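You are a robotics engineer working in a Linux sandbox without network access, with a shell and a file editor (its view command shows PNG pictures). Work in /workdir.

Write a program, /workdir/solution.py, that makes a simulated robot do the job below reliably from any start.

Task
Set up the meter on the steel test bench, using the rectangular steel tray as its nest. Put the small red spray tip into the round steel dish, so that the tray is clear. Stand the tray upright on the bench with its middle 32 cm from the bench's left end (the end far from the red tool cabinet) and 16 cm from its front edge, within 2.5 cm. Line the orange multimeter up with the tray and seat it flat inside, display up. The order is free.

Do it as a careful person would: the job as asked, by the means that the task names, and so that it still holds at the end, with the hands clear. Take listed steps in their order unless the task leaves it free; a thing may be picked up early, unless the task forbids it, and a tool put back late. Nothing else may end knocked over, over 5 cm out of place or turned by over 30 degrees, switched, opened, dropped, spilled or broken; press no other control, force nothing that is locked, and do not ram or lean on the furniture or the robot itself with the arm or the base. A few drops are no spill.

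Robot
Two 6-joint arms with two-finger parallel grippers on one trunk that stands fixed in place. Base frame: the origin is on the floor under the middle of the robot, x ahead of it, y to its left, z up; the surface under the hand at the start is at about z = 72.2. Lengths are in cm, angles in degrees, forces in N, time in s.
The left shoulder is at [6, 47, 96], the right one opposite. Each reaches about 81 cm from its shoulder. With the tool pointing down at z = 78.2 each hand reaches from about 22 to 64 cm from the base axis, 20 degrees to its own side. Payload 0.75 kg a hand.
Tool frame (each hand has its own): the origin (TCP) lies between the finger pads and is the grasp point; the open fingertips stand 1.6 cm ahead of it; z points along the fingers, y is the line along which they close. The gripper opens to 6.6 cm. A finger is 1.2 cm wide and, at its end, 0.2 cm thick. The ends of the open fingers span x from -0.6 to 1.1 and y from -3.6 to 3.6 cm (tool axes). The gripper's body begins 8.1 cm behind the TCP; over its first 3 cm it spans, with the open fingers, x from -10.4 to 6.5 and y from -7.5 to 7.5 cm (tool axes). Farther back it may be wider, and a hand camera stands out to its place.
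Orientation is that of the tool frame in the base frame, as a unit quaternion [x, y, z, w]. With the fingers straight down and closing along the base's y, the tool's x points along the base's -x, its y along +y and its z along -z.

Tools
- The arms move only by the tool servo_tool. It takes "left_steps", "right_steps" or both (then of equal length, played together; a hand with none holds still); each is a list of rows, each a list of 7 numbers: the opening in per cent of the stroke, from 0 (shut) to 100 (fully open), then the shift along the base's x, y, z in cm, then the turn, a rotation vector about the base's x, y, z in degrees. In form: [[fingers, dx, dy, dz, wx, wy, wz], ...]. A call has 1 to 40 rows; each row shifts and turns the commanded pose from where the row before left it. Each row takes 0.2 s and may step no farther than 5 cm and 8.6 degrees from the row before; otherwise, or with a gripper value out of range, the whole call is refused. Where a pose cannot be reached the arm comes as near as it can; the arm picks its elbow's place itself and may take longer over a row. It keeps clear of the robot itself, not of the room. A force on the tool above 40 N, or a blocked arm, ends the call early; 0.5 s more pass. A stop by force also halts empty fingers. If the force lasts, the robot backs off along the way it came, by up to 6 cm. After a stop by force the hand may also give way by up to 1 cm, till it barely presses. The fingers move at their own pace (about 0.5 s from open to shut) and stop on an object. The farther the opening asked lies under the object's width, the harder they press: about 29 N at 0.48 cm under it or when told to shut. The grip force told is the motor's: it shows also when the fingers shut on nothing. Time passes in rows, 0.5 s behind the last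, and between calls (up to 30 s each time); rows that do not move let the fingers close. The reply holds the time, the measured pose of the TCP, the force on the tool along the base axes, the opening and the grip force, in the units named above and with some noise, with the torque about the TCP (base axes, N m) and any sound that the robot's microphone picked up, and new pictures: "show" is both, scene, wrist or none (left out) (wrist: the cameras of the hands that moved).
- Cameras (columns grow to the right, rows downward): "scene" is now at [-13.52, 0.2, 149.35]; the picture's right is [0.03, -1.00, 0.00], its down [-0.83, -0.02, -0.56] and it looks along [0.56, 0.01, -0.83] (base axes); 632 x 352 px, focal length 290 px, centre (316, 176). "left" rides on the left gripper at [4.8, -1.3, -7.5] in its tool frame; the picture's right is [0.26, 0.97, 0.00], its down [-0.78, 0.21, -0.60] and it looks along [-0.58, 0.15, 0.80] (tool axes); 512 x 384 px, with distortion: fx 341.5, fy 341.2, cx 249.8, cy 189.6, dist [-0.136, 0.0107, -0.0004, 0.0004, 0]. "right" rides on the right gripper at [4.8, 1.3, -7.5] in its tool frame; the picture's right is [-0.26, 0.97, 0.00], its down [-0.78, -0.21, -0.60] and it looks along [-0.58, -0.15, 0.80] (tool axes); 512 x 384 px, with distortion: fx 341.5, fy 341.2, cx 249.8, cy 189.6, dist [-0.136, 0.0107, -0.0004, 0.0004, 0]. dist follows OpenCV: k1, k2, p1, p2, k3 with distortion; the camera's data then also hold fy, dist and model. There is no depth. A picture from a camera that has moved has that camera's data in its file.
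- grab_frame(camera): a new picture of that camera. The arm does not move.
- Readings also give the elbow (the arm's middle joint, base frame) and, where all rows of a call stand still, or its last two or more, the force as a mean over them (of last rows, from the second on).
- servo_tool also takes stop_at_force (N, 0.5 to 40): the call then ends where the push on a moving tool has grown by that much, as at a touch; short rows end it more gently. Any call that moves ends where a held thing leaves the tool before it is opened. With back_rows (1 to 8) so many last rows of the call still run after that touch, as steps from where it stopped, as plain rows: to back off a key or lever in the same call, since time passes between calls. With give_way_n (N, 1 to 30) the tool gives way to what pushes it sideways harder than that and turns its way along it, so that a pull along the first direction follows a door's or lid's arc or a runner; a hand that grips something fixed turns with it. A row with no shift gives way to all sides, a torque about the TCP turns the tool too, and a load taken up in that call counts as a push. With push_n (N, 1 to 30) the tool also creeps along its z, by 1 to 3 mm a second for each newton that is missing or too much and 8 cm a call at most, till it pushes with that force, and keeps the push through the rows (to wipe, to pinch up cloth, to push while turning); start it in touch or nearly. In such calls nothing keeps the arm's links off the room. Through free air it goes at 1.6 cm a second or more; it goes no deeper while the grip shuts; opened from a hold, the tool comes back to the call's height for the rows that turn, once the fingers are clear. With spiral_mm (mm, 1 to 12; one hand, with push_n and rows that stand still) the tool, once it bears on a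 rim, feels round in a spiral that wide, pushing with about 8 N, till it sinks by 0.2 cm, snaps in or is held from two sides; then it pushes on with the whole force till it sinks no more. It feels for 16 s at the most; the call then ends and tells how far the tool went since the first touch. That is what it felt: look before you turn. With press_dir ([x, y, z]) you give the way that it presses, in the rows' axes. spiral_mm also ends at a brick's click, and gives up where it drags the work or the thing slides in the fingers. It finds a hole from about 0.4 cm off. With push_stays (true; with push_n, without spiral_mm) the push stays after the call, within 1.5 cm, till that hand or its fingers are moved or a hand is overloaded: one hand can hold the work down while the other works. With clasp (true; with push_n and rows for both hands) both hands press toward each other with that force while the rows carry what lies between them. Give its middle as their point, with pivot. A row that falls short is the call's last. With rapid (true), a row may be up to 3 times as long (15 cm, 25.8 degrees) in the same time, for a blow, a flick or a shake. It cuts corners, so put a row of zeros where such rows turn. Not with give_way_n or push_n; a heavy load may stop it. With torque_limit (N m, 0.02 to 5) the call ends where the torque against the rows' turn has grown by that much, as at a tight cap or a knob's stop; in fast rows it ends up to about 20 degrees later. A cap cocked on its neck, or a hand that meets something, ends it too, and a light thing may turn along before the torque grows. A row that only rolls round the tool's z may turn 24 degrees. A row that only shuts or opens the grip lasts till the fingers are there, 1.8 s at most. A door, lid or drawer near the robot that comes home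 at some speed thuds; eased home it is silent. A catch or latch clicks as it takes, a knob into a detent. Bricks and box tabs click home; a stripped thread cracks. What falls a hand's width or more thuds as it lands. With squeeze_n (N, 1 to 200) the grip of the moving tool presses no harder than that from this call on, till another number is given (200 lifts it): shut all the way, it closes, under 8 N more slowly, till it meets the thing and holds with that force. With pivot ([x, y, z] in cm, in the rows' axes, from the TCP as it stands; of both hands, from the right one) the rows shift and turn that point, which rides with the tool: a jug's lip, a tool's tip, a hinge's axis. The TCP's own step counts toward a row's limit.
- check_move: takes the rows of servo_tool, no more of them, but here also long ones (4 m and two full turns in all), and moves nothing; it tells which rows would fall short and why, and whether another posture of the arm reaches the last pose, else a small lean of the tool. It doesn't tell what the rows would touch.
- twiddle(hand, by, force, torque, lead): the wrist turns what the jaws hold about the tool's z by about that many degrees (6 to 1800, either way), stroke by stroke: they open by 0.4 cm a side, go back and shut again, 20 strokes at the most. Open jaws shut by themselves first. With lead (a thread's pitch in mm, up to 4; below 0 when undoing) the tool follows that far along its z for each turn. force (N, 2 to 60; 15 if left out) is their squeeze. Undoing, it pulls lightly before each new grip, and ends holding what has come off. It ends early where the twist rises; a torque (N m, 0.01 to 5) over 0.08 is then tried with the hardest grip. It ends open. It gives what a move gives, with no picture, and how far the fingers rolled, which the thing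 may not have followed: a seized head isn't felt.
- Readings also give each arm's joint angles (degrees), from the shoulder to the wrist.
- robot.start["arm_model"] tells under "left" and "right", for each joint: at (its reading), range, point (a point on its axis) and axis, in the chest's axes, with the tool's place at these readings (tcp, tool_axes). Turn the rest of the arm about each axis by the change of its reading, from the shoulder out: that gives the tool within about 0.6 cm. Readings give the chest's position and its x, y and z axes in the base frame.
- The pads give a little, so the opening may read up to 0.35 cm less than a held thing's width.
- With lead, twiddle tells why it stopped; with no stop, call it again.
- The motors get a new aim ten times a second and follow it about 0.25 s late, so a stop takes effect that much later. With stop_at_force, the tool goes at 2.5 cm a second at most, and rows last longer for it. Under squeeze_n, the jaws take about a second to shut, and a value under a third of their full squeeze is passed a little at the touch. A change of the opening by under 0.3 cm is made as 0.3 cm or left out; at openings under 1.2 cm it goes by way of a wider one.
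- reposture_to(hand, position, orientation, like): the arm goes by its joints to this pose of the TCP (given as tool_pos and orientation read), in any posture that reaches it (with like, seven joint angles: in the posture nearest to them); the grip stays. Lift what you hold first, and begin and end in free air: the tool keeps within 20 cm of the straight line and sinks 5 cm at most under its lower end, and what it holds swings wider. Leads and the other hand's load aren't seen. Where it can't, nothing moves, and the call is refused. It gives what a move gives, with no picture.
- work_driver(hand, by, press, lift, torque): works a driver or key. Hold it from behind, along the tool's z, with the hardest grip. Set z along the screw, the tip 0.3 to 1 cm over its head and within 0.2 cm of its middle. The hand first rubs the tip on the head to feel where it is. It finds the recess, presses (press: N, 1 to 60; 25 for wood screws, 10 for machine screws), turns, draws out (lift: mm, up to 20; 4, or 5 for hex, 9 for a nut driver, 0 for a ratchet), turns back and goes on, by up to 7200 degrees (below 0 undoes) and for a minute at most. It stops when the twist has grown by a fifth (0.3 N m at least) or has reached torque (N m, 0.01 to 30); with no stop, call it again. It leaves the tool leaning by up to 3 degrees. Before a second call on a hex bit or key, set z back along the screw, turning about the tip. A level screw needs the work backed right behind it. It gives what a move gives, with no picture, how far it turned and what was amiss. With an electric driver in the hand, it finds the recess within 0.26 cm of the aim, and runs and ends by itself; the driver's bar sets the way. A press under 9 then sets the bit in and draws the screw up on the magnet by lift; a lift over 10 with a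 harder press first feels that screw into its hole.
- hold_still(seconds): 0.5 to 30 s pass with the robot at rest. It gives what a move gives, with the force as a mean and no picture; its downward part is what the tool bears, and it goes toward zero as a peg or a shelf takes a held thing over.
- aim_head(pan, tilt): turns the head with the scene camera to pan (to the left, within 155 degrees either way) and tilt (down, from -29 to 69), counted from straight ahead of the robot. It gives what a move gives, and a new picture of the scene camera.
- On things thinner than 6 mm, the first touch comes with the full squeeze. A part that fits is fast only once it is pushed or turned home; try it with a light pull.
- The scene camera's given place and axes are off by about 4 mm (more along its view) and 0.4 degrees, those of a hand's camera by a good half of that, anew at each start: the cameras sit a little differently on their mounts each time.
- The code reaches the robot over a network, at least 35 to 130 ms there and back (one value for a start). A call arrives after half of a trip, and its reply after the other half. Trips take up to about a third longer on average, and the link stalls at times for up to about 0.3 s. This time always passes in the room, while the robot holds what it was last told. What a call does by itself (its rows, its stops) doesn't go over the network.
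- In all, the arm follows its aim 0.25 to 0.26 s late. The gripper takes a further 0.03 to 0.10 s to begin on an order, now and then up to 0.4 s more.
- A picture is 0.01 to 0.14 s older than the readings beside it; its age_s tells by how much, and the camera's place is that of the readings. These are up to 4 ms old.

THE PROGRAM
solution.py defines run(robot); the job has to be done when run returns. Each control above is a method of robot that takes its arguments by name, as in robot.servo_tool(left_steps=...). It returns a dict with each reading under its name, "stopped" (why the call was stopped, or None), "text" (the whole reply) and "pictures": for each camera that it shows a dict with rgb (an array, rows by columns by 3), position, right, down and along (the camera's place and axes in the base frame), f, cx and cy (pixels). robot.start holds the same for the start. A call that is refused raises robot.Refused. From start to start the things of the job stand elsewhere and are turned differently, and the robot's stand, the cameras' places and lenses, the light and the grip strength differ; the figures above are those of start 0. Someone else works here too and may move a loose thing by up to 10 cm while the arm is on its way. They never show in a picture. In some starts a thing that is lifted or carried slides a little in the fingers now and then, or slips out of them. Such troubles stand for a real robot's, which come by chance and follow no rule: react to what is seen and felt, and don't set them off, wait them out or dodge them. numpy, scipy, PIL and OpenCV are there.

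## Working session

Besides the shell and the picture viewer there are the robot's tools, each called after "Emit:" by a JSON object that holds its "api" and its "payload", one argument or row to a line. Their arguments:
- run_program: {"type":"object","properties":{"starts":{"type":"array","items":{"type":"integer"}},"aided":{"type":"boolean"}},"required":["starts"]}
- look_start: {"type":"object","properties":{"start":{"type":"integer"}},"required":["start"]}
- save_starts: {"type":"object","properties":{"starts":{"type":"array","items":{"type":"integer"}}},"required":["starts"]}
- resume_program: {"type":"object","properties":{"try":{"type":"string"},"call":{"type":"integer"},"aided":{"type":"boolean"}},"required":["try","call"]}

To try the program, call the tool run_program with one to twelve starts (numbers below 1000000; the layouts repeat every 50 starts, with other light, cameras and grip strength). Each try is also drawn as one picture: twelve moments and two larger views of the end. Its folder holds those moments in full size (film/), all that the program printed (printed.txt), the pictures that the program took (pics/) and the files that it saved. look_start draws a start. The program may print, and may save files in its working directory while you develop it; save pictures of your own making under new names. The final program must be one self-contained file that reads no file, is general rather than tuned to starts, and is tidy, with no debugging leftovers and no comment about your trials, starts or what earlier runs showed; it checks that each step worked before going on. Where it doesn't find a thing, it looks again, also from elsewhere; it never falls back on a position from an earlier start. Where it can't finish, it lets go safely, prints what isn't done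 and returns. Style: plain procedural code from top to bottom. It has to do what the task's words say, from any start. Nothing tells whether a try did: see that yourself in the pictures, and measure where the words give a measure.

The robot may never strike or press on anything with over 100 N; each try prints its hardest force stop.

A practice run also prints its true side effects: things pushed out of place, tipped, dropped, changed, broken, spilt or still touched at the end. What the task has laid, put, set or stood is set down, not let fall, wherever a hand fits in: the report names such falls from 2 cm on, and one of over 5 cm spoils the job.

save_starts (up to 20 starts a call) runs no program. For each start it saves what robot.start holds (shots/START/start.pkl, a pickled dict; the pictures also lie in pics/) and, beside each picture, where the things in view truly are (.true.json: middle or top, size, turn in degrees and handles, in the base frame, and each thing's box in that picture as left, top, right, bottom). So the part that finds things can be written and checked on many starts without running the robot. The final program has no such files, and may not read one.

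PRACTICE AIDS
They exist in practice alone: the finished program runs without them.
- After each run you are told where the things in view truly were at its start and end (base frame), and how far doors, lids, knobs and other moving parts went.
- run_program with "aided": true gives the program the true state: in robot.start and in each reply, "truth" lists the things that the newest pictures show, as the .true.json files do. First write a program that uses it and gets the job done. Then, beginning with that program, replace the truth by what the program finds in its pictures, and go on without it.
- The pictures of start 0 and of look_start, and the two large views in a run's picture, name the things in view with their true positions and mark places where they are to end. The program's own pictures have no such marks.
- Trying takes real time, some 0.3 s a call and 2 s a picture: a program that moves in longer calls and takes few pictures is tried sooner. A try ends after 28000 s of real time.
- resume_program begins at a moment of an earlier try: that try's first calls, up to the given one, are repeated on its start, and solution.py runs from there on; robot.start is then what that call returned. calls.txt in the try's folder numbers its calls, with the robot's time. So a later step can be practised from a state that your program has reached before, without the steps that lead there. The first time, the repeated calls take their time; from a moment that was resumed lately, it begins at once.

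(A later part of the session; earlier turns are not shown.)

```bash
cd /workdir; cat src/b_arm.py src/c_plan.py
```

```text
# ---------------------------------------------------------------- the arms

HANDS = ("left", "right")
JOINTS = [0, 1, 3, 4, 5, 6]
SAG = np.array([0.0, 0.027, 0.009, 0.035, 0.023, 0.0])          # degrees for each cm of lever
FRICTION = np.array([0.14, 0.43, 0.26, 0.03, 0.15, 0.13])       # degrees, without load
STIFFNESS = np.array([230.0, 240.0, 510.0, 90.0, 200.0, 50.0])  # N cm for each degree
# What an arm's readings may be off by: its joints, its camera's place and axes, and a shift against the head camera.
OFFSETS = np.r_[1.0, 0.7, 0.7, 2.2, 2.2, 2.5, [0.2] * 3, [0.35] * 3, [0.7] * 3]
SLOTS = {"left": slice(0, 15), "right": slice(15, 30), "meter": slice(30, 33), "tray": slice(33, 36)}
OPENING = 6.6


def aim(toward, lean, roll=0.0):
    """Tool axes with the fingers leaning from straight down toward a heading."""
    n, lean = heading(toward), np.radians(lean)
    z = n * np.sin(lean) - UP * np.cos(lean)
    x = -n * np.cos(lean) - UP * np.sin(lean)
    return np.c_[x, np.cross(z, x), z] @ spin(UP * np.radians(roll))


def new_job(robot):
    """All that is known: the arms, the things, and one Kalman filter over their errors."""
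    start = robot.start
    job = {"robot": robot, "doubt": np.diag(np.r_[OFFSETS, OFFSETS, np.ones(6)] ** 2)}
    job.update(dict.fromkeys(("bench", "goal", "meter", "tray", "dish", "tip")))
    chest, axes = np.array(start["chest position"]), np.array(start["chest axes"])
    for hand in HANDS:
        model = start["arm_model"][hand]
        job[hand] = {"at": np.radians(model["at"])[JOINTS], "range": np.radians(model["range"])[JOINTS],
                     "points": chest + np.array(model["point"])[JOINTS] @ axes,
                     "axes": unit(np.array(model["axis"])[JOINTS] @ axes),
                     "tcp": chest + np.array(model["tcp"]) @ axes,
                     "tool": Rot.from_matrix((np.array(model["tool_axes"]) @ axes).T).as_matrix(),
                     "error": np.zeros(15), "touch": np.zeros(3), "grip": 100.0}
    take(job, start)
    for hand in HANDS:
        relax(job[hand])
    return job


def forward(arm, q):
    """Tool place, tool axes, Jacobian and joint places at these joint angles."""
    turn, shift, axes, points = np.eye(3), np.zeros(3), [], []
    for axis, point, angle in zip(arm["axes"], arm["points"], q - arm["at"]):
        axes.append(turn @ axis)
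        points.append(turn @ point + shift)
        step = spin(axes[-1] * angle)
        turn, shift = step @ turn, step @ (shift - points[-1]) + points[-1]
    p, axes, points = turn @ arm["tcp"] + shift, np.array(axes), np.array(points)
    return p, turn @ arm["tool"], np.vstack([np.cross(axes, p - points).T, axes.T]), points


def inverse(arm, p, tool, q):
    """Joint angles near q for a pose."""
    scale = np.r_[1, 1, 1, 20, 20, 20]
    for _ in range(40):
        at, axes, jac, _ = forward(arm, q)
        miss = np.r_[p - at, spin_of(tool @ axes.T)] * scale
        if norm(miss) < 0.005:
            break
        jac = jac * scale[:, None]
        step = np.linalg.solve(jac.T @ jac + 0.5 * np.eye(6), jac.T @ miss)
        q = np.clip(q + step * min(1, 0.3 / np.abs(step).max()), *arm["range"].T)
    return q


def error_map(arm, q):
    """How an arm's offsets shift and turn its camera about the tool point (cm, degrees)."""
    _, tool, jac, _ = forward(arm, q)
    m = np.zeros((6, 15))
    m[:, :6] = jac * np.r_[[np.pi / 180] * 3, 1, 1, 1][:, None]
    m[:3, 6:9], m[3:, 9:12], m[:3, 12:] = tool, tool, np.eye(3)
    return m


def tool_error(arm, q):
    e = error_map(arm, q) @ (arm["error"] * np.r_[[1] * 6, [0] * 6, [1] * 3])
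    return e[:3], spin(np.radians(e[3:]))


def lead(arm, q):
    """The pose to command so that the soft joints come to rest at q and press with the arm's push."""
    p, tool, jac, points = forward(arm, q)
    sag = SAG * jac[2]
    load = np.cross(jac[3:].T, p + tool @ arm["touch"] - points) @ arm["push"] / STIFFNESS
    friction = FRICTION + 0.45 * np.abs(sag + 0.5 * load)
    return forward(arm, q + np.radians(sag + load + arm["slack"] * friction + arm["bias"]))[:2]


def relax(arm):
    """The arm's command is now the one that holds it where it is."""
    arm["slack"], arm["bias"], arm["push"] = np.zeros(6), np.zeros(6), np.zeros(3)
    arm["command"] = lead(arm, arm["q"])


def take(job, reply):
    """Notes a reply's readings, corrected by what is known of each arm's offsets."""
    fresh = reply is not job.get("reply")  # DEV
    job["reply"] = reply
    for hand in HANDS:
        arm = job[hand]
        arm["read"] = np.array(reply[hand + "_tool_pos"]), Rot.from_quat(reply[hand + "_orientation"]).as_matrix()
        arm["q"] = inverse(arm, *arm["read"], np.radians(reply[hand + "_joint angles"])[JOINTS])
        shift, turn = tool_error(arm, arm["q"])
        arm["p"], arm["R"] = arm["read"][0] + shift, turn @ arm["read"][1]
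        arm["width"] = reply[hand + "_gripper_width"]
    if fresh: LOG.append(dict(reply=reply, job=copy.deepcopy({k: v for k, v in job.items() if k not in ("robot", "reply", "clutter")})))  # DEV


def between(a, b, t):
    return a[0] + t * (b[0] - a[0]), spin(t * spin_of(b[1] @ a[1].T)) @ a[1]


def row_count(a, b, step, turn):
    return int(max(1, np.ceil(norm(b[0] - a[0]) / step), np.ceil(np.degrees(norm(spin_of(b[1] @ a[1].T))) / turn)))


def play(job, commands, show, rest, **options):
    """Sends a list of commanded poses for each hand. False if the robot stopped short."""
    rows = {hand: [] for hand in commands}
    for poses in zip(*commands.values()):
        n = max(row_count(job[hand]["command"], pose, 4.8, 8.4) for hand, pose in zip(commands, poses))
        for hand, pose in zip(commands, poses):
            p, tool = job[hand]["command"]
            row = np.r_[pose[0] - p, np.degrees(spin_of(pose[1] @ tool.T))] / n
            rows[hand] += [[job[hand]["grip"], *row.tolist()]] * n
            job[hand]["command"] = pose
    for hand in rows:
        rows[hand] += [[job[hand]["grip"], 0, 0, 0, 0, 0, 0]] * rest
    total = max(map(len, rows.values()))
    for first in range(0, total, 40):
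        steps = {hand + "_steps": part[first:first + 40] for hand, part in rows.items()}
        take(job, job["robot"].servo_tool(show=show if first + 40 >= total else "none", **steps, **options))
        if job["reply"]["stopped"]:
            print("Stopped:", job["reply"]["stopped"])
            for hand in commands:
                relax(job[hand])
            return False
    return True


def move(job, ways, step=3.5, show="none", rest=1, learn=0.6, **options):
    """Takes each hand through its list of poses, and learns from what it then misses the last one by."""
    legs = {hand: list(zip([(job[hand]["p"], job[hand]["R"])] + way, way)) for hand, way in ways.items()}
    counts = np.max([[row_count(a, b, step, min(6.5, 3 * step)) for a, b in way] for way in legs.values()], axis=0)
    commands, aims = {hand: [] for hand in ways}, {}
    for hand in ways:
        arm, q = job[hand], job[hand]["q"]
        for (a, b), n in zip(legs[hand], counts):
            for k in range(n):
                before, (p, tool) = q, between(a, b, (k + 1) / n)
                for _ in range(2):
                    shift, turn = tool_error(arm, q)
                    q = inverse(arm, p - shift, turn.T @ tool, q)
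                arm["slack"] = np.clip(arm["slack"] + np.degrees(q - before) / 0.1, -1, 1)
                commands[hand].append(lead(arm, q))
        aims[hand] = q
    if not play(job, commands, show, rest, **options):
        return False
    for hand in ways:
        miss = np.degrees(aims[hand] - job[hand]["q"]) * [0, 1, 1, 0, 1, 0]
        job[hand]["bias"] = np.clip(job[hand]["bias"] + learn * miss, -1.5, 1.5)
        job[hand]["miss"] = ways[hand][-1][0] - job[hand]["p"]  # DEV
    print("   #%d" % (len(LOG) - 1), *[(h[0], job[h]["miss"], np.degrees(job[h]["q"][3:]).round(), round(norm(job["reply"][h + "_force"]))) for h in ways])  # DEV
    return all(norm(way[-1][0] - job[hand]["p"]) < 2.5 for hand, way in ways.items())


def set_grip(job, hand, width):
    job[hand]["grip"] = 100 * width / OPENING
    return play(job, {hand: []}, "none", 4)


def travel(job, poses, show="none"):
    """Takes hands to these poses by a way that lies above everything on the bench."""
    def raised(p, tool):
        return np.r_[p[:2], max(p[2], BENCH_Z + 18)], tool

    return move(job, {hand: [raised(job[hand]["p"], job[hand]["R"]), raised(*pose), pose] for hand, pose in poses.items()},
                step=4.2, show=show, rest=2, learn=0.3)


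def hand_balls(width):
    """Balls [x, y, z, radius] in tool axes that cover a hand."""
    finger = [[0.2, 0.1, 1.2, 0.6], [0.3, 0.3, 0, 0.9], [0.5, 0.6, -1.7, 1.3], [0.7, 0.8, -3.8, 1.9], [0.5, 1.2, -6.5, 2.2]]
    body = [[0, y, -9.8, 2.4] for y in (-5.3, -2, 2, 5.3)]
    body += [[4.6, 0, -8.3, 1.9], [-4, 0, -13, 2.2], [-8, 0, -11.5, 3.0], [0, 0, -14, 3.5], [0, 0, -19, 3.5]]
    return np.array([[x, side * (width / 2 + y), z, r] for side in (-1, 1) for x, y, z, r in finger] + body)


def mask_balls(pic, points, radii):
    depth = (points - pic["position"]) @ pic["along"]
    for centre, radius, far in zip(np.round(project(pic, points)).astype(int), radii, depth):
        if far > 3:
            cv2.circle(pic["free"], centre.tolist(), int(radius * pic["f"] / far + 0.5), 0, -1)


def scene_picture(job):
    """The newest scene picture, with 1 in "free" where the robot does not hide the bench."""
    pic = job["reply"]["pictures"]["scene"]
    pic = dict(pic, free=np.ones(pic["rgb"].shape[:2], np.float32))
    for arm in (job[hand] for hand in HANDS):
        balls, joints = hand_balls(arm["width"]), forward(arm, arm["q"])[3]
        mask_balls(pic, arm["p"] + balls[:, :3] @ arm["R"].T, balls[:, 3] + 0.4)
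        mask_balls(pic, np.linspace(joints[[1, 2]], joints[[2, 4]], 10).reshape(-1, 3), [4.5] * 20)
    platform = np.array([[x, y, PLATFORM[2]] for x in (PLATFORM[0] + 0.8, -15) for y in (-60, 60)])
    cv2.fillConvexPoly(pic["free"], cv2.convexHull(project(pic, platform).astype(np.int32)), 0)
    return pic


def hand_picture(job, hand):
    """A hand's newest picture, its place corrected by the arm's offsets, with 0 in "free" where hands are."""
    arm, other, pic = job[hand], job[HANDS[hand == "left"]], job["reply"]["pictures"][hand]
    tcp, tool = arm["read"]
    free = np.ones(pic["rgb"].shape[:2], np.float32)
    finger = np.linspace([[-0.55, 0, 2.0], [1.0, 0, 1.9], [1.0, 0.4, 1.9], [-0.55, 0.4, 2.0]],
                         [[-2.3, 0, -5.5], [4.0, 0, -5.5], [4.0, 3.3, -5.5], [-2.3, 3.3, -5.5]], 9).reshape(-1, 3)
    for side in (-1, 1):
        points = tcp + (finger + [0, arm["width"] / 2 - 0.12, 0]) * [1, side, 1] @ tool.T
        cv2.fillConvexPoly(free, cv2.convexHull(project(pic, points).astype(np.int32)), 0)
    e = error_map(arm, arm["q"]) @ arm["error"]
    turn = spin(np.radians(e[3:]))
    pic = dict(pic, free=free, position=tcp + e[:3] + turn @ (pic["position"] - tcp), pivot=tcp + e[:3],
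               **{name: turn @ pic[name] for name in ("right", "down", "along")})
    balls = hand_balls(other["width"])
    mask_balls(pic, other["p"] + balls[:, :3] @ other["R"].T, balls[:, 3] + 0.3)
    return pic


def note(job, name, pose):
    """Takes a thing's pose from the head camera, unless that only confirms what is known more exactly."""
    known, slot = job[name], SLOTS[name]
    if known is not None and norm(pose[:2] - known[:2]) < 1.0 and abs(wrap(pose[3] - known[3], 180)) < 4:
        return
    job[name] = pose
    job["doubt"][slot], job["doubt"][:, slot] = 0, 0
    job["doubt"][slot, slot] = np.diag([0.1, 0.1, 0.6] if name == "meter" else [0.25, 0.15, 2.5])


def observe(job, hand, name):
    """Refines a thing's pose and an arm's offsets by that hand's picture. False if it does not show it there."""
    arm, known, pic = job[hand], job[name], hand_picture(job, hand)
    if name == "tray":
        pic = without(pic, job["meter"], METER)
    effect = np.zeros((6, 6))
    effect[:3, :3], effect[:3, 5] = np.eye(3), np.radians(np.cross(UP, known[:3] - pic["pivot"]))
    effect[[3, 4, 5], [5, 3, 4]] = 1
    m = np.zeros((6, 36))
    m[:, SLOTS[hand]], m[[0, 1, 3], SLOTS[name]] = -effect @ error_map(arm, arm["q"]), np.eye(3)
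    job["doubt"][SLOTS[hand], SLOTS[hand]] += np.diag((0.08 * OFFSETS) ** 2)
    expected = m @ job["doubt"] @ m.T + np.diag(np.square([0.08, 0.08, 0.08, 0.3, 0.25, 0.25]))
    spread = 1.2 * np.sqrt(np.diag(expected)) + [0.3, 0.3, 0.2, 1, 0.7, 0.7]
    fit = fit_meter(pic, known, spread, pic["pivot"]) if name == "meter" else fit_vessel(pic, TRAY, known, spread, pic["pivot"])
    miss, weight = fit["pose"] - known, np.linalg.inv(expected + fit["doubt"])
    print("   observe", hand, name, miss, "view %.2f found %.2f chi %.1f" % (fit["view"], fit["found"], miss @ weight @ miss), np.sqrt(np.diag(fit["doubt"])))  # DEV
    if fit["view"] < 0.2 or fit["found"] < 0.7 or miss @ weight @ miss > 45:
        return False
    gain = job["doubt"] @ m.T @ weight
    job["doubt"] = job["doubt"] - gain @ m @ job["doubt"]
    for key, slot in SLOTS.items():
        if key in HANDS:
            job[key]["error"] += (gain @ miss)[slot]
        elif job[key] is not None:
            job[key][[0, 1, 3]] += (gain @ miss)[slot]
    take(job, job["reply"])
    return True


# ---------------------------------------------------------------- planning

UPPER_ARM, FOREARM, HAND = 30.6, 30.0, 20.0
LEVELS = np.array([-0.6, 3.6, 4.3, 5.7, 9.0, 11.8, 30.0])
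SIZES = {"meter": METER, "tray": TRAY, "dish": DISH}
CLASP_HEIGHT = {"meter": 3.1, "tray": 2.4}
SIDE = {"left": 1, "right": -1}
FINGERTIP = {hand: np.array([0.2, SIDE[hand] * OPENING / 2, 1.6]) for hand in HANDS}  # the lower one in a clasp
PINCH = np.array([0.2, 0, 1.15])
SLIDE, OVER_RIM = 0.6, 4.3  # heights at which things are carried


def ramp(value, easy, limit):
    """A cost: 0 while a value is easy, 1 at its limit, and more beyond."""
    return np.maximum((value - easy) / (limit - easy), 0) ** 2


def room(job, **instead):
    """How far each place on the grid lies from whatever is at least as tall as each of the levels."""
    meter, tray, dish, tip = ({**job, **instead}[name] for name in ("meter", "tray", "dish", "tip"))
    heights = job["clutter"].copy()
    if tip is not None:
        heights[norm(GRID - tip, axis=-1) < 1.2] = LEVELS[1]
    if tray is not None:
        heights[np.abs(beyond(GRID, tray, TRAY) + 0.1) < 0.3] = LEVELS[1]
    if dish is not None:
        heights[np.abs(norm(GRID - dish[:2], axis=-1) - DISH[0] + 0.3) < 0.5] = LEVELS[2]
    if meter is not None:
        heights[beyond(GRID, meter, METER) < 0] = LEVELS[3]
    heights[GRID[..., 0] < PLATFORM[0]] = LEVELS[5]
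    return np.dstack([cv2.distanceTransform(np.uint8(heights < level - 0.01), cv2.DIST_L2, 5) / 2 for level in LEVELS])


def clearance(space, points):
    cells = np.clip(np.round((points[..., :2] - GRID[0, 0]) * 2).astype(int), 0, np.array(GRID.shape[:2]) - 1)
    above = np.float32(np.maximum(points[..., 2:] - BENCH_Z - LEVELS, 0))
    return np.sqrt((space[cells[..., 0], cells[..., 1]] ** 2 + above ** 2).min(-1))


def hand_cost(job, hand, p, tool, space, width=OPENING):
    """How near poses bring an arm to its reach, to its joints' limits, to a straight wrist, or to other things."""
    x, y, z = np.moveaxis(tool, -1, 0)
    out = p - HAND * z - job[hand]["points"][1]
    far, level, ahead = norm(out, axis=-1), norm(out[..., :2], axis=-1), unit(out * [1, 1, 0])
    dip = np.arccos(np.clip((far ** 2 + FOREARM ** 2 - UPPER_ARM ** 2) / (2 * far * FOREARM), -1, 1))
    dip = (dip - np.arctan2(out[..., 2], level))[..., None]
    forearm = ahead * np.cos(dip) - UP * np.sin(dip)
    hinge = unit(np.cross(forearm, z))
    twist, bend, roll = (np.degrees(np.arccos(np.clip((a * b).sum(-1), -1, 1)))
                         for a, b in ((hinge, np.cross(UP, ahead)), (forearm, z), (hinge, y)))
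    balls = hand_balls(width)
    gaps = clearance(space, p[..., None, :] + balls[:, :3] @ np.swapaxes(tool, -1, -2)) - balls[:, 3]
    return (ramp(far, 51, 58) + ramp(level, 25, 14) + ramp(bend, 32, 13) + ramp(bend, 100, 122) + ramp(twist, 110, 160)
            + ramp(roll, 120, 165) + ramp(gaps, 0.5 + 0.6 * balls[:, 3], 0.15 * balls[:, 3]).max(-1))


def thing_cost(name, poses, space):
    """How near a carried thing comes to others."""
    size = SIZES[name]
    return ramp(clearance(space, place(outline(size[0], -size[1], size[1], 0, 2.0, 1.5)[0], poses)).min(-1), 1.8, 0.4)


def plan_view(job, hand, target):
    """The cost of a pose from which a hand's camera has a point in the middle of its picture, and that pose."""
    toward = bearing(target - job[hand]["points"][1])
    options = np.array([(turn, lean) for turn in (0, -20, 20, -40, 40) for lean in (0, 10, 20, 30)])
    tools = np.array([aim(toward + turn, lean) for turn, lean in options])
    places = target - tools @ [-10.5, 2.5 * SIDE[hand], 17.5]
    costs = hand_cost(job, hand, places, tools, room(job)) + np.abs(options) @ [0.002, 0.005]
    return costs.min(), (places[costs.argmin()], tools[costs.argmin()])


def aligned(pose, other):
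    """The other pose, with that of its two headings which lies nearer to this one's."""
    return flat_pose(other, pose[3] + wrap(other[3] - pose[3], 180))


def raised(pose, height):
    return pose * [1, 1, 0, 1, 0, 0] + np.r_[0, 0, BENCH_Z + height, 0, 0, 0]


def clasp_pose(name, poses, spot, hand, stance, gap=0.0, lift=0.0):
    """A hand's pose with its lower fingertip at a thing's face. The spot is the heading, in the thing's axes, in which
    the left hand pushes, and how far off the middle; the stance is the hand's own heading and lean."""
    face, along = spot
    inward = SIDE[hand] * heading(poses[..., 3] + face)
    point = UP * CLASP_HEIGHT[name] - SIDE[hand] * heading(face) * SIZES[name] + along * heading(face + 90)
    corner = 0.56 * np.abs(np.cross(inward, heading(stance[0]))[..., 2:])
    tool = aim(*stance, -90 * SIDE[hand])
    return place(point[None], poses)[..., 0, :] - inward * (gap + corner) + UP * lift - tool @ FINGERTIP[hand], tool


def plan_clasp(job, name, paths, spots, costs, space, end_skew=(20, 50)):
    """The best of many paths [waypoint, path, pose] for a thing held between both hands, with the spot they take
    and the stance that each keeps on the way. None if none can be done."""
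    best = {"cost": np.inf}
    for spot in spots:
        efforts, stances = [], {}
        for hand in HANDS:
            inward = paths[..., 3] + spot[0] + 90 * (1 - SIDE[hand])
            leans = (52, 38) if spot[0] % 180 else (52,)
            options = np.array([(inward[0, 0] + skew, lean) for skew in range(-40, 41, 5) for lean in leans])
            values = []
            for stance in options:
                skew = np.abs(wrap(stance[0] - inward))
                value = np.maximum(ramp(skew.max(0), 15, 50), ramp(skew[-1], *end_skew))
                value += hand_cost(job, hand, *clasp_pose(name, paths[0, 0], spot, hand, stance, 1.0), space) / 2
                some = value < 1.5
                if some.any():
                    value[some] += hand_cost(job, hand, *clasp_pose(name, paths[:, some], spot, hand, stance), space).max(0) / 2
                values.append(value)
            efforts.append(np.min(values, axis=0))
            stances[hand] = options[np.argmin(values, axis=0)]
        effort = np.max(efforts, axis=0)
        total = np.where(effort < 1.5, costs + 0.3 * (np.sum(efforts, axis=0) + effort ** 2) + 0.12 * abs(spot[1]), np.inf)
        k = total.argmin()
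        if total[k] < best["cost"]:
            best = {"name": name, "spot": spot, "end": paths[-1, k], "cost": total[k], "effort": effort[k],
                    **{hand: stances[hand][k] for hand in HANDS}}
    return best if "name" in best else None


def plan_seat(job, tray, **instead):
    """The clasp by which the meter is turned where it lies, lifted, and carried into a tray that stands at this pose."""
    meter, end = job["meter"], aligned(job["meter"], tray)
    turned = flat_pose(meter, end[3])
    path = np.vstack([meter, np.linspace(raised(meter, SLIDE), raised(turned, SLIDE), 3),
                      np.linspace(raised(turned, OVER_RIM), raised(end, OVER_RIM), 5), raised(end, 1.4)])
    space = room(job, **{"meter": None, "tip": None, "tray": tray, **instead})
    if thing_cost("meter", path[2:4], space).max() > max(1, thing_cost("meter", meter, space)):
        return None
    return plan_clasp(job, "meter", path[:, None], [(0, 0), (180, 0)], np.zeros(1), space, (3, 20))


def staging_place(job):
    return np.array([max(job["goal"][0] - 6, PLATFORM[0] + 12), job["goal"][1] - 19])


def staging_costs(job, poses):
    """How far poses of the meter are from those it can be seated from, once the tray is in its place."""
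    goal, space = job["goal"], room(job, meter=None, tip=None, tray=job["goal"])
    skew = wrap(poses[:, 3] - goal[3], 180)
    poses = flat_pose([0, 0], goal[3]) + poses * [1, 1, 0, 0, 0, 0]
    cost = thing_cost("meter", poses, space)
    for hand in HANDS:
        stance = goal[3] + 90 * (1 + SIDE[hand]), 52
        cost += hand_cost(job, hand, *clasp_pose("meter", poses, (180, 0), hand, stance, 1.0), space)
    return np.tanh(cost) + np.abs(skew) / 35 + norm(poses[:, :2] - staging_place(job), axis=1) / 25


def plan_staging(job, **instead):
    """The clasp that slides and turns the meter toward where it is best seated from, or None."""
    meter, space = job["meter"], room(job, meter=None, **instead)
    skew = wrap(job["goal"][3] - meter[3], 10)
    ends = np.array([flat_pose(staging_place(job) + [x, y], meter[3] + skew + turn)
                     for x in np.arange(-4, 6.1, 2) for y in np.arange(-8, 4.1, 2) for turn in np.arange(-70, 71, 10)])
    paths = np.linspace(np.tile(meter, (len(ends), 1)), raised(ends, SLIDE), 5)
    costs, crowding = staging_costs(job, ends), thing_cost("meter", paths[1:], space).max(0)
    some = (costs < staging_costs(job, meter[None]) - 0.2) & (crowding < 1)
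    if not some.any():
        return None
    spots = [(face, side * (2.3 if face % 180 else 4.5)) for face in range(0, 360, 90) for side in (0, -1, 1)
             if heading(meter[3] + face)[1] < 0]
    return plan_clasp(job, "meter", paths[:, some], spots, (costs + 0.5 * crowding)[some], space)


def wall_pose(pose, wall, along, turn, lean, back=0.0):
    """A hand's pose with its fingers astride one of the tray's walls, or drawn back from there."""
    point = heading(wall) * TRAY + heading(wall + 90) * along + UP * 1.3
    tool = aim(pose[3] + wall + turn, lean)
    return place(point[None], pose)[0] - tool @ [0.2, 0, 1.6 + back], tool


def plan_tray(job, end):
    """The hand and the grip on a wall by which the tray is best taken to this pose, or None."""
    grips = [(wall, along, turn, lean) for wall in range(0, 360, 90) for along in (0, -3, 3) for turn in (-90, 90)
             for lean in (0, 15, 30)]
    poses = [[wall_pose(pose, *grip) for grip in grips] for pose in np.linspace(job["tray"], end, 3)]
    places, tools = (np.array([[pose[k] for pose in row] for row in poses]) for k in (0, 1))
    awkward = np.array([0.002 * (wall % 180) + 0.04 * abs(along) + 0.005 * lean for wall, along, _, lean in grips])
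    start, way = room(job, tray=None), room(job, tray=None, tip=None)
    costs = np.array([np.maximum(hand_cost(job, hand, places[0], tools[0], start, 4),
                                 hand_cost(job, hand, places, tools, way, 4).max(0)) + awkward for hand in HANDS])
    hand, k = np.unravel_index(costs.argmin(), costs.shape)
    print("   plan_tray", HANDS[hand], grips[k], costs.min())  # DEV
    return (HANDS[hand], grips[k]) if costs.min() < 2 else None


def pinch_pose(spot, toward, lean, back=0.0):
    """A hand's pose with its fingertips at the disc of a tip that lies on this spot, or drawn back from there."""
    tool = aim(toward, lean)
    return spot + 0.75 * UP - tool @ (PINCH + UP * back), tool


def plan_pinch(job, hand, spots, width, best_lean, space):
    """The cost, the spot, the heading and the lean of the best pinch at one of these spots."""
    toward = bearing(spots[0] - job[hand]["points"][1])
    options = [(spot, toward + turn, lean) for spot in spots for turn in range(-105, 106, 15) for lean in range(0, 46, 9)]
    costs = hand_cost(job, hand, *map(np.array, zip(*[pinch_pose(*option) for option in options])), space, width)
    costs += [0.05 * norm(spot - spots[0]) + 0.002 * abs(turned - toward) + 0.003 * lean + ramp(abs(lean - best_lean), 0, 45)
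              for spot, turned, lean in options]
    return costs.min(), options[costs.argmin()]


def plan_drop(job, hand, best_lean):
    spots = at_height(job["dish"][:2], DISH_FLOOR + 0.4) + np.vstack([np.zeros(3), 2 * heading(np.arange(0, 360, 45))])
    return plan_pinch(job, hand, spots, 4.0, best_lean, room(job, tip=None))


def plan_tip(job, spot):
    """The hand, the opening and the pinch by which the tip is best picked up for the dish, or None."""
    plans, space = [], room(job, tip=None)
    for hand in HANDS:
        reach, drop = plan_drop(job, hand, 15)
        for width in (5.4, 4.0):
            cost, pinch = plan_pinch(job, hand, [spot], width, drop[2], space)
            plans.append((reach + cost + 0.2 * (5.4 - width), hand, width, pinch))
    best = min(plans, key=lambda plan: plan[0])
    print("   plan_tip", best, plan_drop(job, best[1], best[3][2]))  # DEV
    return best[1:] if best[0] < 5 else None
```

```bash
cd /workdir; cat src/d_job.py
```

```text
# ---------------------------------------------------------------- looking

PARKED = {"left": (np.array([30.0, 44, 105]), aim(0, 0)), "right": (np.array([28.0, -40, 107]), aim(0, 0))}
HEAD_VIEWS = ((0, 56), (14, 62), (-16, 62), (0, 46))
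SQUEEZE, METER_WEIGHT = 11.0, 4.4


def park(job):
    away = {hand: PARKED[hand] for hand in HANDS if norm(job[hand]["p"] - PARKED[hand][0]) > 3}
    for hand in away:
        job[hand]["grip"] = 100.0
    return not away or travel(job, away)


def look_at(job, hands, xy, height):
    for hand in hands:
        job[hand]["grip"] = 100.0
    return travel(job, {hand: plan_view(job, hand, at_height(xy[:2], height))[1] for hand in hands}, "wrist")


def nearer_hand(job, xy):
    return min(HANDS, key=lambda hand: plan_view(job, hand, at_height(xy[:2], 0))[0])


def on_tray(job):
    """Whether any part of the meter lies over the tray."""
    points = place(outline(METER[0], -METER[1], METER[1], 0, 1.0, 1.5)[0], job["meter"])
    return job["tray"] is not None and beyond(points, job["tray"], TRAY).min() < -1.0


def seated(job):
    meter, tray = job["meter"], job["tray"]
    corners = place(outline(METER[0], -METER[1], METER[1], 0, 1.0, 1.5)[0], meter)
    return beyond(corners, tray, TRAY).max() < 0.5 and corners[:, 2].max() < BENCH_Z + TRAY_FLOOR + 1.6


def tip_in_dish(job):
    return job["tip"] is not None and norm(job["tip"] - job["dish"][:2]) < DISH[0] - 1


def tray_off(job):
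    return norm(job["tray"][:2] - job["goal"][:2])


def see_tip(job, hand):
    """Notes where a hand's newest picture shows the tip. False if it shows none."""
    tip = find_tip(without(hand_picture(job, hand), job["meter"], METER), job["bench"])
    job["tip"] = job["tip"] if tip is None else tip
    return tip is not None


def see_meter(job, hands):
    """Notes the meter's pose, with its height and tilt, from these hands' newest pictures. False if they do not show it."""
    pics = [hand_picture(job, hand) for hand in hands]
    fits = [fit_meter(pic, job["meter"], np.array([1, 1, 1, 4, 6, 6.0])) for pic in pics]
    for fit in fits: print("   see_meter", fit["pose"], fit["view"], fit["found"], np.sqrt(np.diag(fit["doubt"])))  # DEV
    fits = [fit for fit in fits if fit["view"] > 0.2 and fit["found"] > 0.7]
    if fits:
        weights = [np.linalg.inv(fit["doubt"] + np.diag(np.square([0.15, 0.15, 0.15, 0.7, 0.7, 0.7]))) for fit in fits]
        job["meter"] = np.linalg.solve(sum(weights), sum(weight @ fit["pose"] for weight, fit in zip(weights, fits)))
    return bool(fits)


def read_scene(job):
    """Notes all that the newest scene picture shows, and gives the names of what it does not."""
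    pic = scene_picture(job)
    bench = job["bench"] = job["bench"] or find_bench(pic)
    if bench is None:
        return ["bench"]
    goal = np.array([bench["back"] - BENCH_DEPTH + FROM_FRONT, bench["left"] - FROM_LEFT]) @ axes_of(bench["turn"])
    job["goal"] = flat_pose(goal, bench["turn"] + 90)
    meter = find_meter(pic, bench)
    if meter is None:
        return ["meter"]
    note(job, "meter", meter)
    pic = without(pic, meter, METER)
    seen = {"tray": find_tray(pic, bench), "dish": find_dish(pic, bench), "tip": find_tip(pic, bench)}
    if seen["tray"] is not None:
        note(job, "tray", seen["tray"])
    job.update({name: seen[name] for name in ("dish", "tip") if seen[name] is not None})
    for name, size in SIZES.items():
        pic = pic if job[name] is None else without(pic, job[name], size, 1.2)
    if job["tip"] is not None:
        pic = without(pic, flat_pose(job["tip"]), np.array([1.5, 1.5, 3]), 1)
    job["clutter"] = clutter_heights(pic)
    return [name for name in seen if seen[name] is None]


def survey(job):
    """Finds all things anew with the hands out of the way. Gives the names of those that could not be found."""
    park(job)
    missing = None
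    for pan, tilt in HEAD_VIEWS:
        take(job, job["robot"].aim_head(pan=pan, tilt=tilt))
        unseen = read_scene(job)
        missing = unseen if missing in (None, ["bench"], ["meter"]) else [name for name in missing if name in unseen]
        if missing in (["bench"], ["meter"]) or "dish" in missing:
            continue
        if tip_in_dish(job) and "tip" in missing:
            missing.remove("tip")
        if on_tray(job) or "tray" in missing:
            missing = [name for name in missing if name != "tray"] + ([] if inspect_tray(job) else ["tray"])
        if missing == ["tip"] and search_tip(job):
            missing = []
        if not missing:
            break
        park(job)
    return missing


def inspect_tray(job):
    """Looks closely for the tray round the meter and where it last stood, and at how the meter lies in it."""
    for guess in (job["tray"], job["meter"]):
        if guess is not None:
            note(job, "tray", raised(guess, 0))
            look_at(job, ["left"], guess, 3)
            if observe(job, "left", "tray"):
                return not on_tray(job) or see_meter(job, ["left"])
    job["tray"] = None
    return False


def search_tip(job):
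    """Looks for the tip with the hands' cameras: where it was last, and round the dish, the tray and the meter."""
    for xy in (job["tip"], job["dish"], job["tray"], job["meter"]):
        if xy is not None:
            hand = nearer_hand(job, xy)
            look_at(job, [hand], xy, 0)
            if see_tip(job, hand):
                return True
            park(job)
    return False


# ---------------------------------------------------------------- one hand: the tray and the tip

def withdraw(job, hand, width, show="none"):
    """Opens a hand and draws it back along its fingers."""
    arm = job[hand]
    set_grip(job, hand, width)
    return move(job, {hand: [(arm["p"] - 6 * arm["R"][:, 2], arm["R"])]}, step=2, show=show)


def move_tray(job, target):
    """Carries the tray to a pose by one of its walls, just clear of the bench."""
    grip = plan_tray(job, aligned(job["tray"], target))
    if grip is None:
        return False
    hand, grip = grip
    planned = job["tray"].copy()
    if not (look_at(job, [hand], planned, 2) and observe(job, hand, "tray")
            and travel(job, {hand: wall_pose(job["tray"], *grip, 4)}, "wrist") and observe(job, hand, "tray")
            and norm(job["tray"][:2] - planned[:2]) < 2):
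        return False
    start, end = job["tray"], aligned(job["tray"], target)
    job[hand]["grip"] = 100 * 4 / OPENING
    done = (move(job, {hand: [wall_pose(start, *grip, 3), wall_pose(start, *grip)]}, step=0.8)
            and set_grip(job, hand, 0)
            and move(job, {hand: [wall_pose(raised(pose, SLIDE), *grip) for pose in (start, end)]}, step=1.2)
            and move(job, {hand: [wall_pose(end, *grip)]}, step=0.4))
    print("   tray width", job[hand]["width"])  # DEV
    withdraw(job, hand, 3.5)
    return done


def tip_spot(job):
    inside = beyond(job["tip"], job["tray"], TRAY) < 0
    return at_height(job["tip"], TRAY_FLOOR if inside else 0)


def pick_tip(job):
    """Pinches the tip by its disc and lifts it. Gives the hand that holds it and its pinch, or None."""
    plan = plan_tip(job, tip_spot(job))
    if plan is None:
        return None
    hand, width, (planned, toward, lean) = plan
    if not look_at(job, [hand], planned, 1):
        return None
    observe(job, hand, "tray")
    job[hand]["grip"] = 100 * width / OPENING
    for back in (6, 3):
        if not see_tip(job, hand) or norm(job["tip"] - planned[:2]) > 2:
            return None
        pose = pinch_pose(tip_spot(job), toward, lean, back)
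        if not (travel(job, {hand: pose}, "wrist") if back > 4 else move(job, {hand: [pose]}, step=1.5, show="wrist")):
            return None
    if (see_tip(job, hand) and norm(job["tip"] - planned[:2]) < 2
            and move(job, {hand: [pinch_pose(tip_spot(job), toward, lean, back) for back in (2, 0)]}, step=0.8)
            and set_grip(job, hand, 0) and holds_tip(job, hand)
            and move(job, {hand: [pinch_pose(at_height(job["tip"], 4.6), toward, lean)]}, step=1.2, show="both")
            and holds_tip(job, hand)):
        return hand, (tip_spot(job), toward, lean)
    withdraw(job, hand, 4)
    return None


def holds_tip(job, hand):
    print("   tip width", job[hand]["width"])  # DEV
    return 0.6 < job[hand]["width"] < 3.4


def see_dish(job):
    """Notes where the newest scene picture shows the dish. False if it shows none."""
    dish = find_dish(without(scene_picture(job), job["meter"], METER), job["bench"])
    job["dish"] = job["dish"] if dish is None else dish
    return dish is not None or True


def move_tip(job):
    """Takes the tip to the dish, just above the rims, and sets it down there; failing that, puts it back."""
    held = pick_tip(job)
    if held is None:
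        return False
    hand, pinch = held
    for short in (10, 0, 0):
        spot, toward, lean = plan_drop(job, hand, pinch[2])[1]
        height = 5.2 if beyond(np.linspace(pinch[0], spot, 20), job["meter"], METER).min() > 4 else 7
        above = at_height(spot[:2] - short * unit(spot[:2] - pinch[0][:2]), height)
        done = (move(job, {hand: [pinch_pose(above, toward, lean)]}, step=2, show="both")
                and holds_tip(job, hand) and see_dish(job))
        if not done or norm(above[:2] - job["dish"][:2]) < 3.2:
            break
    if done:
        move(job, {hand: [pinch_pose(spot, toward, lean)]}, step=0.7)
    elif holds_tip(job, hand):
        move(job, {hand: [pinch_pose(at_height(pinch[0][:2], height), *pinch[1:]), pinch_pose(*pinch)]}, step=1.2)
    job["tip"] = None
    withdraw(job, hand, 4, "wrist")
    return see_tip(job, hand) and tip_in_dish(job)


# ---------------------------------------------------------------- both hands: the meter

def between_fingertips(job):
    """The pose of the line from the left lower fingertip to the right one, and its length."""
    left, right = (job[hand]["p"] + job[hand]["R"] @ FINGERTIP[hand] for hand in HANDS)
    return np.r_[(left + right) / 2, bearing(right - left), 0, 0], norm(right - left)


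def mark_hold(job, hold):
    """Notes how the held thing lies between the fingertips."""
    line, hold["width"] = between_fingertips(job)
    hold["offset"] = (line - job[hold["name"]]) * [1, 1, 1, 1, 0, 0]


def clasp(job, hold):
    """Brings both lower fingertips against a thing, looking again on the way. False if it is not between them."""
    name, planned = hold["name"], job[hold["name"]].copy()

    def poses(gap, lift):
        return {hand: clasp_pose(name, job[name], hold["spot"], hand, hold[hand], gap, lift) for hand in HANDS}

    def go(gap, lift, **options):
        return move(job, {hand: [pose] for hand, pose in poses(gap, lift).items()}, **options)

    def still_there(enough):
        return enough([observe(job, hand, name) for hand in HANDS]) and norm(job[name][:2] - planned[:2]) < 2

    for hand in HANDS:
        job[hand]["touch"] = FINGERTIP[hand]
    if not (look_at(job, HANDS, planned, 3) and still_there(all) and travel(job, poses(3, 6), "wrist") and still_there(any)
            and go(1.5, 1.5, step=2, show="wrist") and still_there(any) and go(0.8, 0, step=1)):
        return False
    for hand in HANDS:
        job[hand]["push"] = SIDE[hand] * heading(job[name][3] + hold["spot"][0]) * SQUEEZE / 2
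    expected = norm(np.subtract(*(p + tool @ FINGERTIP[hand] for hand, (p, tool) in poses(0, 0).items())))
    touched = go(0, 0, step=0.4, learn=0)
    mark_hold(job, hold)
    print("   clasp width %.2f expected %.2f" % (hold["width"], expected), hold["offset"])  # DEV
    return touched and abs(hold["width"] - expected) < 1.0


def carry(job, hold, end, show="none"):
    """Takes a clasped thing to a pose in short moves, keeping up the squeeze. False if the hold is lost."""
    name = hold["name"]
    start, end = raised(job[name], job[name][2] - BENCH_Z), end.copy()
    count = int(max(norm(end[:3] - start[:3]) / 3.5, abs(end[3] - start[3]) / 12)) + 1
    for k, pose in enumerate(np.linspace(start, end, count + 1)[1:]):
        line, ways = pose + hold["offset"], {}
        for hand in HANDS:
            inward, tool = SIDE[hand] * heading(line[3]), aim(*hold[hand], -90 * SIDE[hand])
            job[hand]["push"] = inward * SQUEEZE + UP * METER_WEIGHT / 2 * (pose[2] > BENCH_Z + 0.1 or hold.get("up", False))
            ways[hand] = [(line[:3] - inward * hold["width"] / 2 - tool @ FINGERTIP[hand], tool)]
        moved = move(job, ways, step=0.7, learn=0.5, show=show if k == count - 1 else "none")
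        line, width = between_fingertips(job)
        print("   carry", line - hold["offset"] - pose, "width %.2f" % width, dev_truth(job))  # DEV
        line[3] = pose[3] + hold["offset"][3] + wrap(line[3] - pose[3] - hold["offset"][3])
        job[name][:4] = (line - hold["offset"])[:4]
        if not moved or abs(width - hold["width"]) > 0.7:
            return False
        hold["width"] = width
    return True


def unclasp(job):
    """Eases the squeeze and takes both hands out and up."""
    outward = -heading(between_fingertips(job)[0][3])
    for hand in HANDS:
        job[hand]["push"], job[hand]["bias"] = np.zeros(3), np.zeros(6)
    for out, up, step in ((0.8, 0.2, 0.5), (2.5, 6, 1.8)):
        move(job, {hand: [(job[hand]["p"] + SIDE[hand] * out * outward + up * UP, job[hand]["R"])] for hand in HANDS}, step=step, learn=0)


def slide(job, hold):
    """Slides and turns a thing on the bench between both hands, barely lifting it."""
    if hold is None:
        return False
    print("   slide", {k: v for k, v in hold.items()})  # DEV
    done = clasp(job, hold)
    if done:
        done = (carry(job, hold, raised(job[hold["name"]], SLIDE)) and carry(job, hold, raised(hold["end"], SLIDE), "both")
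                and carry(job, hold, raised(hold["end"], 0)))
    unclasp(job)
    job[hold["name"]] = raised(job[hold["name"]], 0)
    return done


def check_hold(job, hold):
    """Looks at how the meter hangs between the hands. False if it is not seen or hangs askew."""
    if not see_meter(job, HANDS):
        return False
    mark_hold(job, hold)
    return norm(job["meter"][4:]) < 8


def line_up(job, hold):
    """Brings the held meter over the tray by what the hands' cameras show of both."""
    for _ in range(4):
        if not carry(job, hold, raised(aligned(job["meter"], job["tray"]), OVER_RIM), "both"):
            return False
        if not (any([observe(job, hand, "tray") for hand in HANDS]) and check_hold(job, hold)):
            return False
        miss = job["meter"] - aligned(job["meter"], job["tray"])
        across, along = axes_of(job["tray"][3]) @ miss[:2]
        print("   line_up", across, along, miss)  # DEV
        if abs(across) < 0.6 and abs(along) < 0.3 and abs(miss[3]) < 2:
            break
    return True


def seat_meter(job, hold):
    """Turns the meter to the tray's heading, lifts it over the rim and lowers it in; failing that, puts it back."""
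    if hold is None:
        return False
    print("   seat", {k: v for k, v in hold.items()})  # DEV
    done = clasp(job, hold)
    if done:
        start = job["meter"].copy()
        turned = flat_pose(start, aligned(start, job["tray"])[3])
        done = (carry(job, hold, raised(start, SLIDE)) and carry(job, hold, raised(turned, SLIDE))
                and carry(job, hold, raised(turned, OVER_RIM), "both") and check_hold(job, hold) and line_up(job, hold)
                and carry(job, hold, raised(aligned(job["meter"], job["tray"]), TRAY_FLOOR - 0.1), "both"))
        if done:
            see_meter(job, HANDS)
        elif abs(between_fingertips(job)[1] - hold["width"]) < 0.7:
            carry(job, hold, raised(turned, job["meter"][2] - BENCH_Z)) and carry(job, hold, turned)
    unclasp(job)
    return done


# ---------------------------------------------------------------- the job

def undone(job):
    checks = {"the tip is not in the dish": tip_in_dish(job), "the tray is not in its place": tray_off(job) < 1.8,
              "the meter is not seated in the tray": seated(job)}
    return [text for text, good in checks.items() if not good]


def next_step(job):
    """Does what is next to do, by how things now stand."""
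    if on_tray(job):
        return False
    seat = plan_seat(job, job["goal"])
    if seat is None or seat["effort"] > 0.7:
        return slide(job, plan_staging(job))
    if tray_off(job) > 1.1 or abs(wrap(job["tray"][3] - job["goal"][3], 180)) > 8:
        return move_tray(job, job["goal"])
    if not tip_in_dish(job):
        return move_tip(job)
    return seat_meter(job, plan_seat(job, job["tray"]))


def dev_truth(job):  # DEV
    return [(t["name"][-5:], t["centre"], t["yaw"], t["tilt"]) for t in job["reply"].get("truth", []) if t["name"] in ("orange multimeter", "steel drip tray", "red spray tip", "steel parts dish")]  # DEV


def run(robot):
    try: work(robot)  # DEV
    finally: pickle.dump(LOG, open("log.pkl", "wb"))  # DEV
def work(robot):  # DEV
    job = new_job(robot)
    for _ in range(6):
        missing = survey(job)
        print("== t", job["reply"]["time"], missing, {k: job[k] for k in ("goal", "meter", "tray", "dish", "tip")}, dev_truth(job))  # DEV
        left = ["the %s was not found" % name for name in missing] or undone(job)
        if missing or not left:
            break
        done = next_step(job)
        print("== done", done)  # DEV
    park(job)
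    print("Not done: " + "; ".join(left) if left else "Done.")
```

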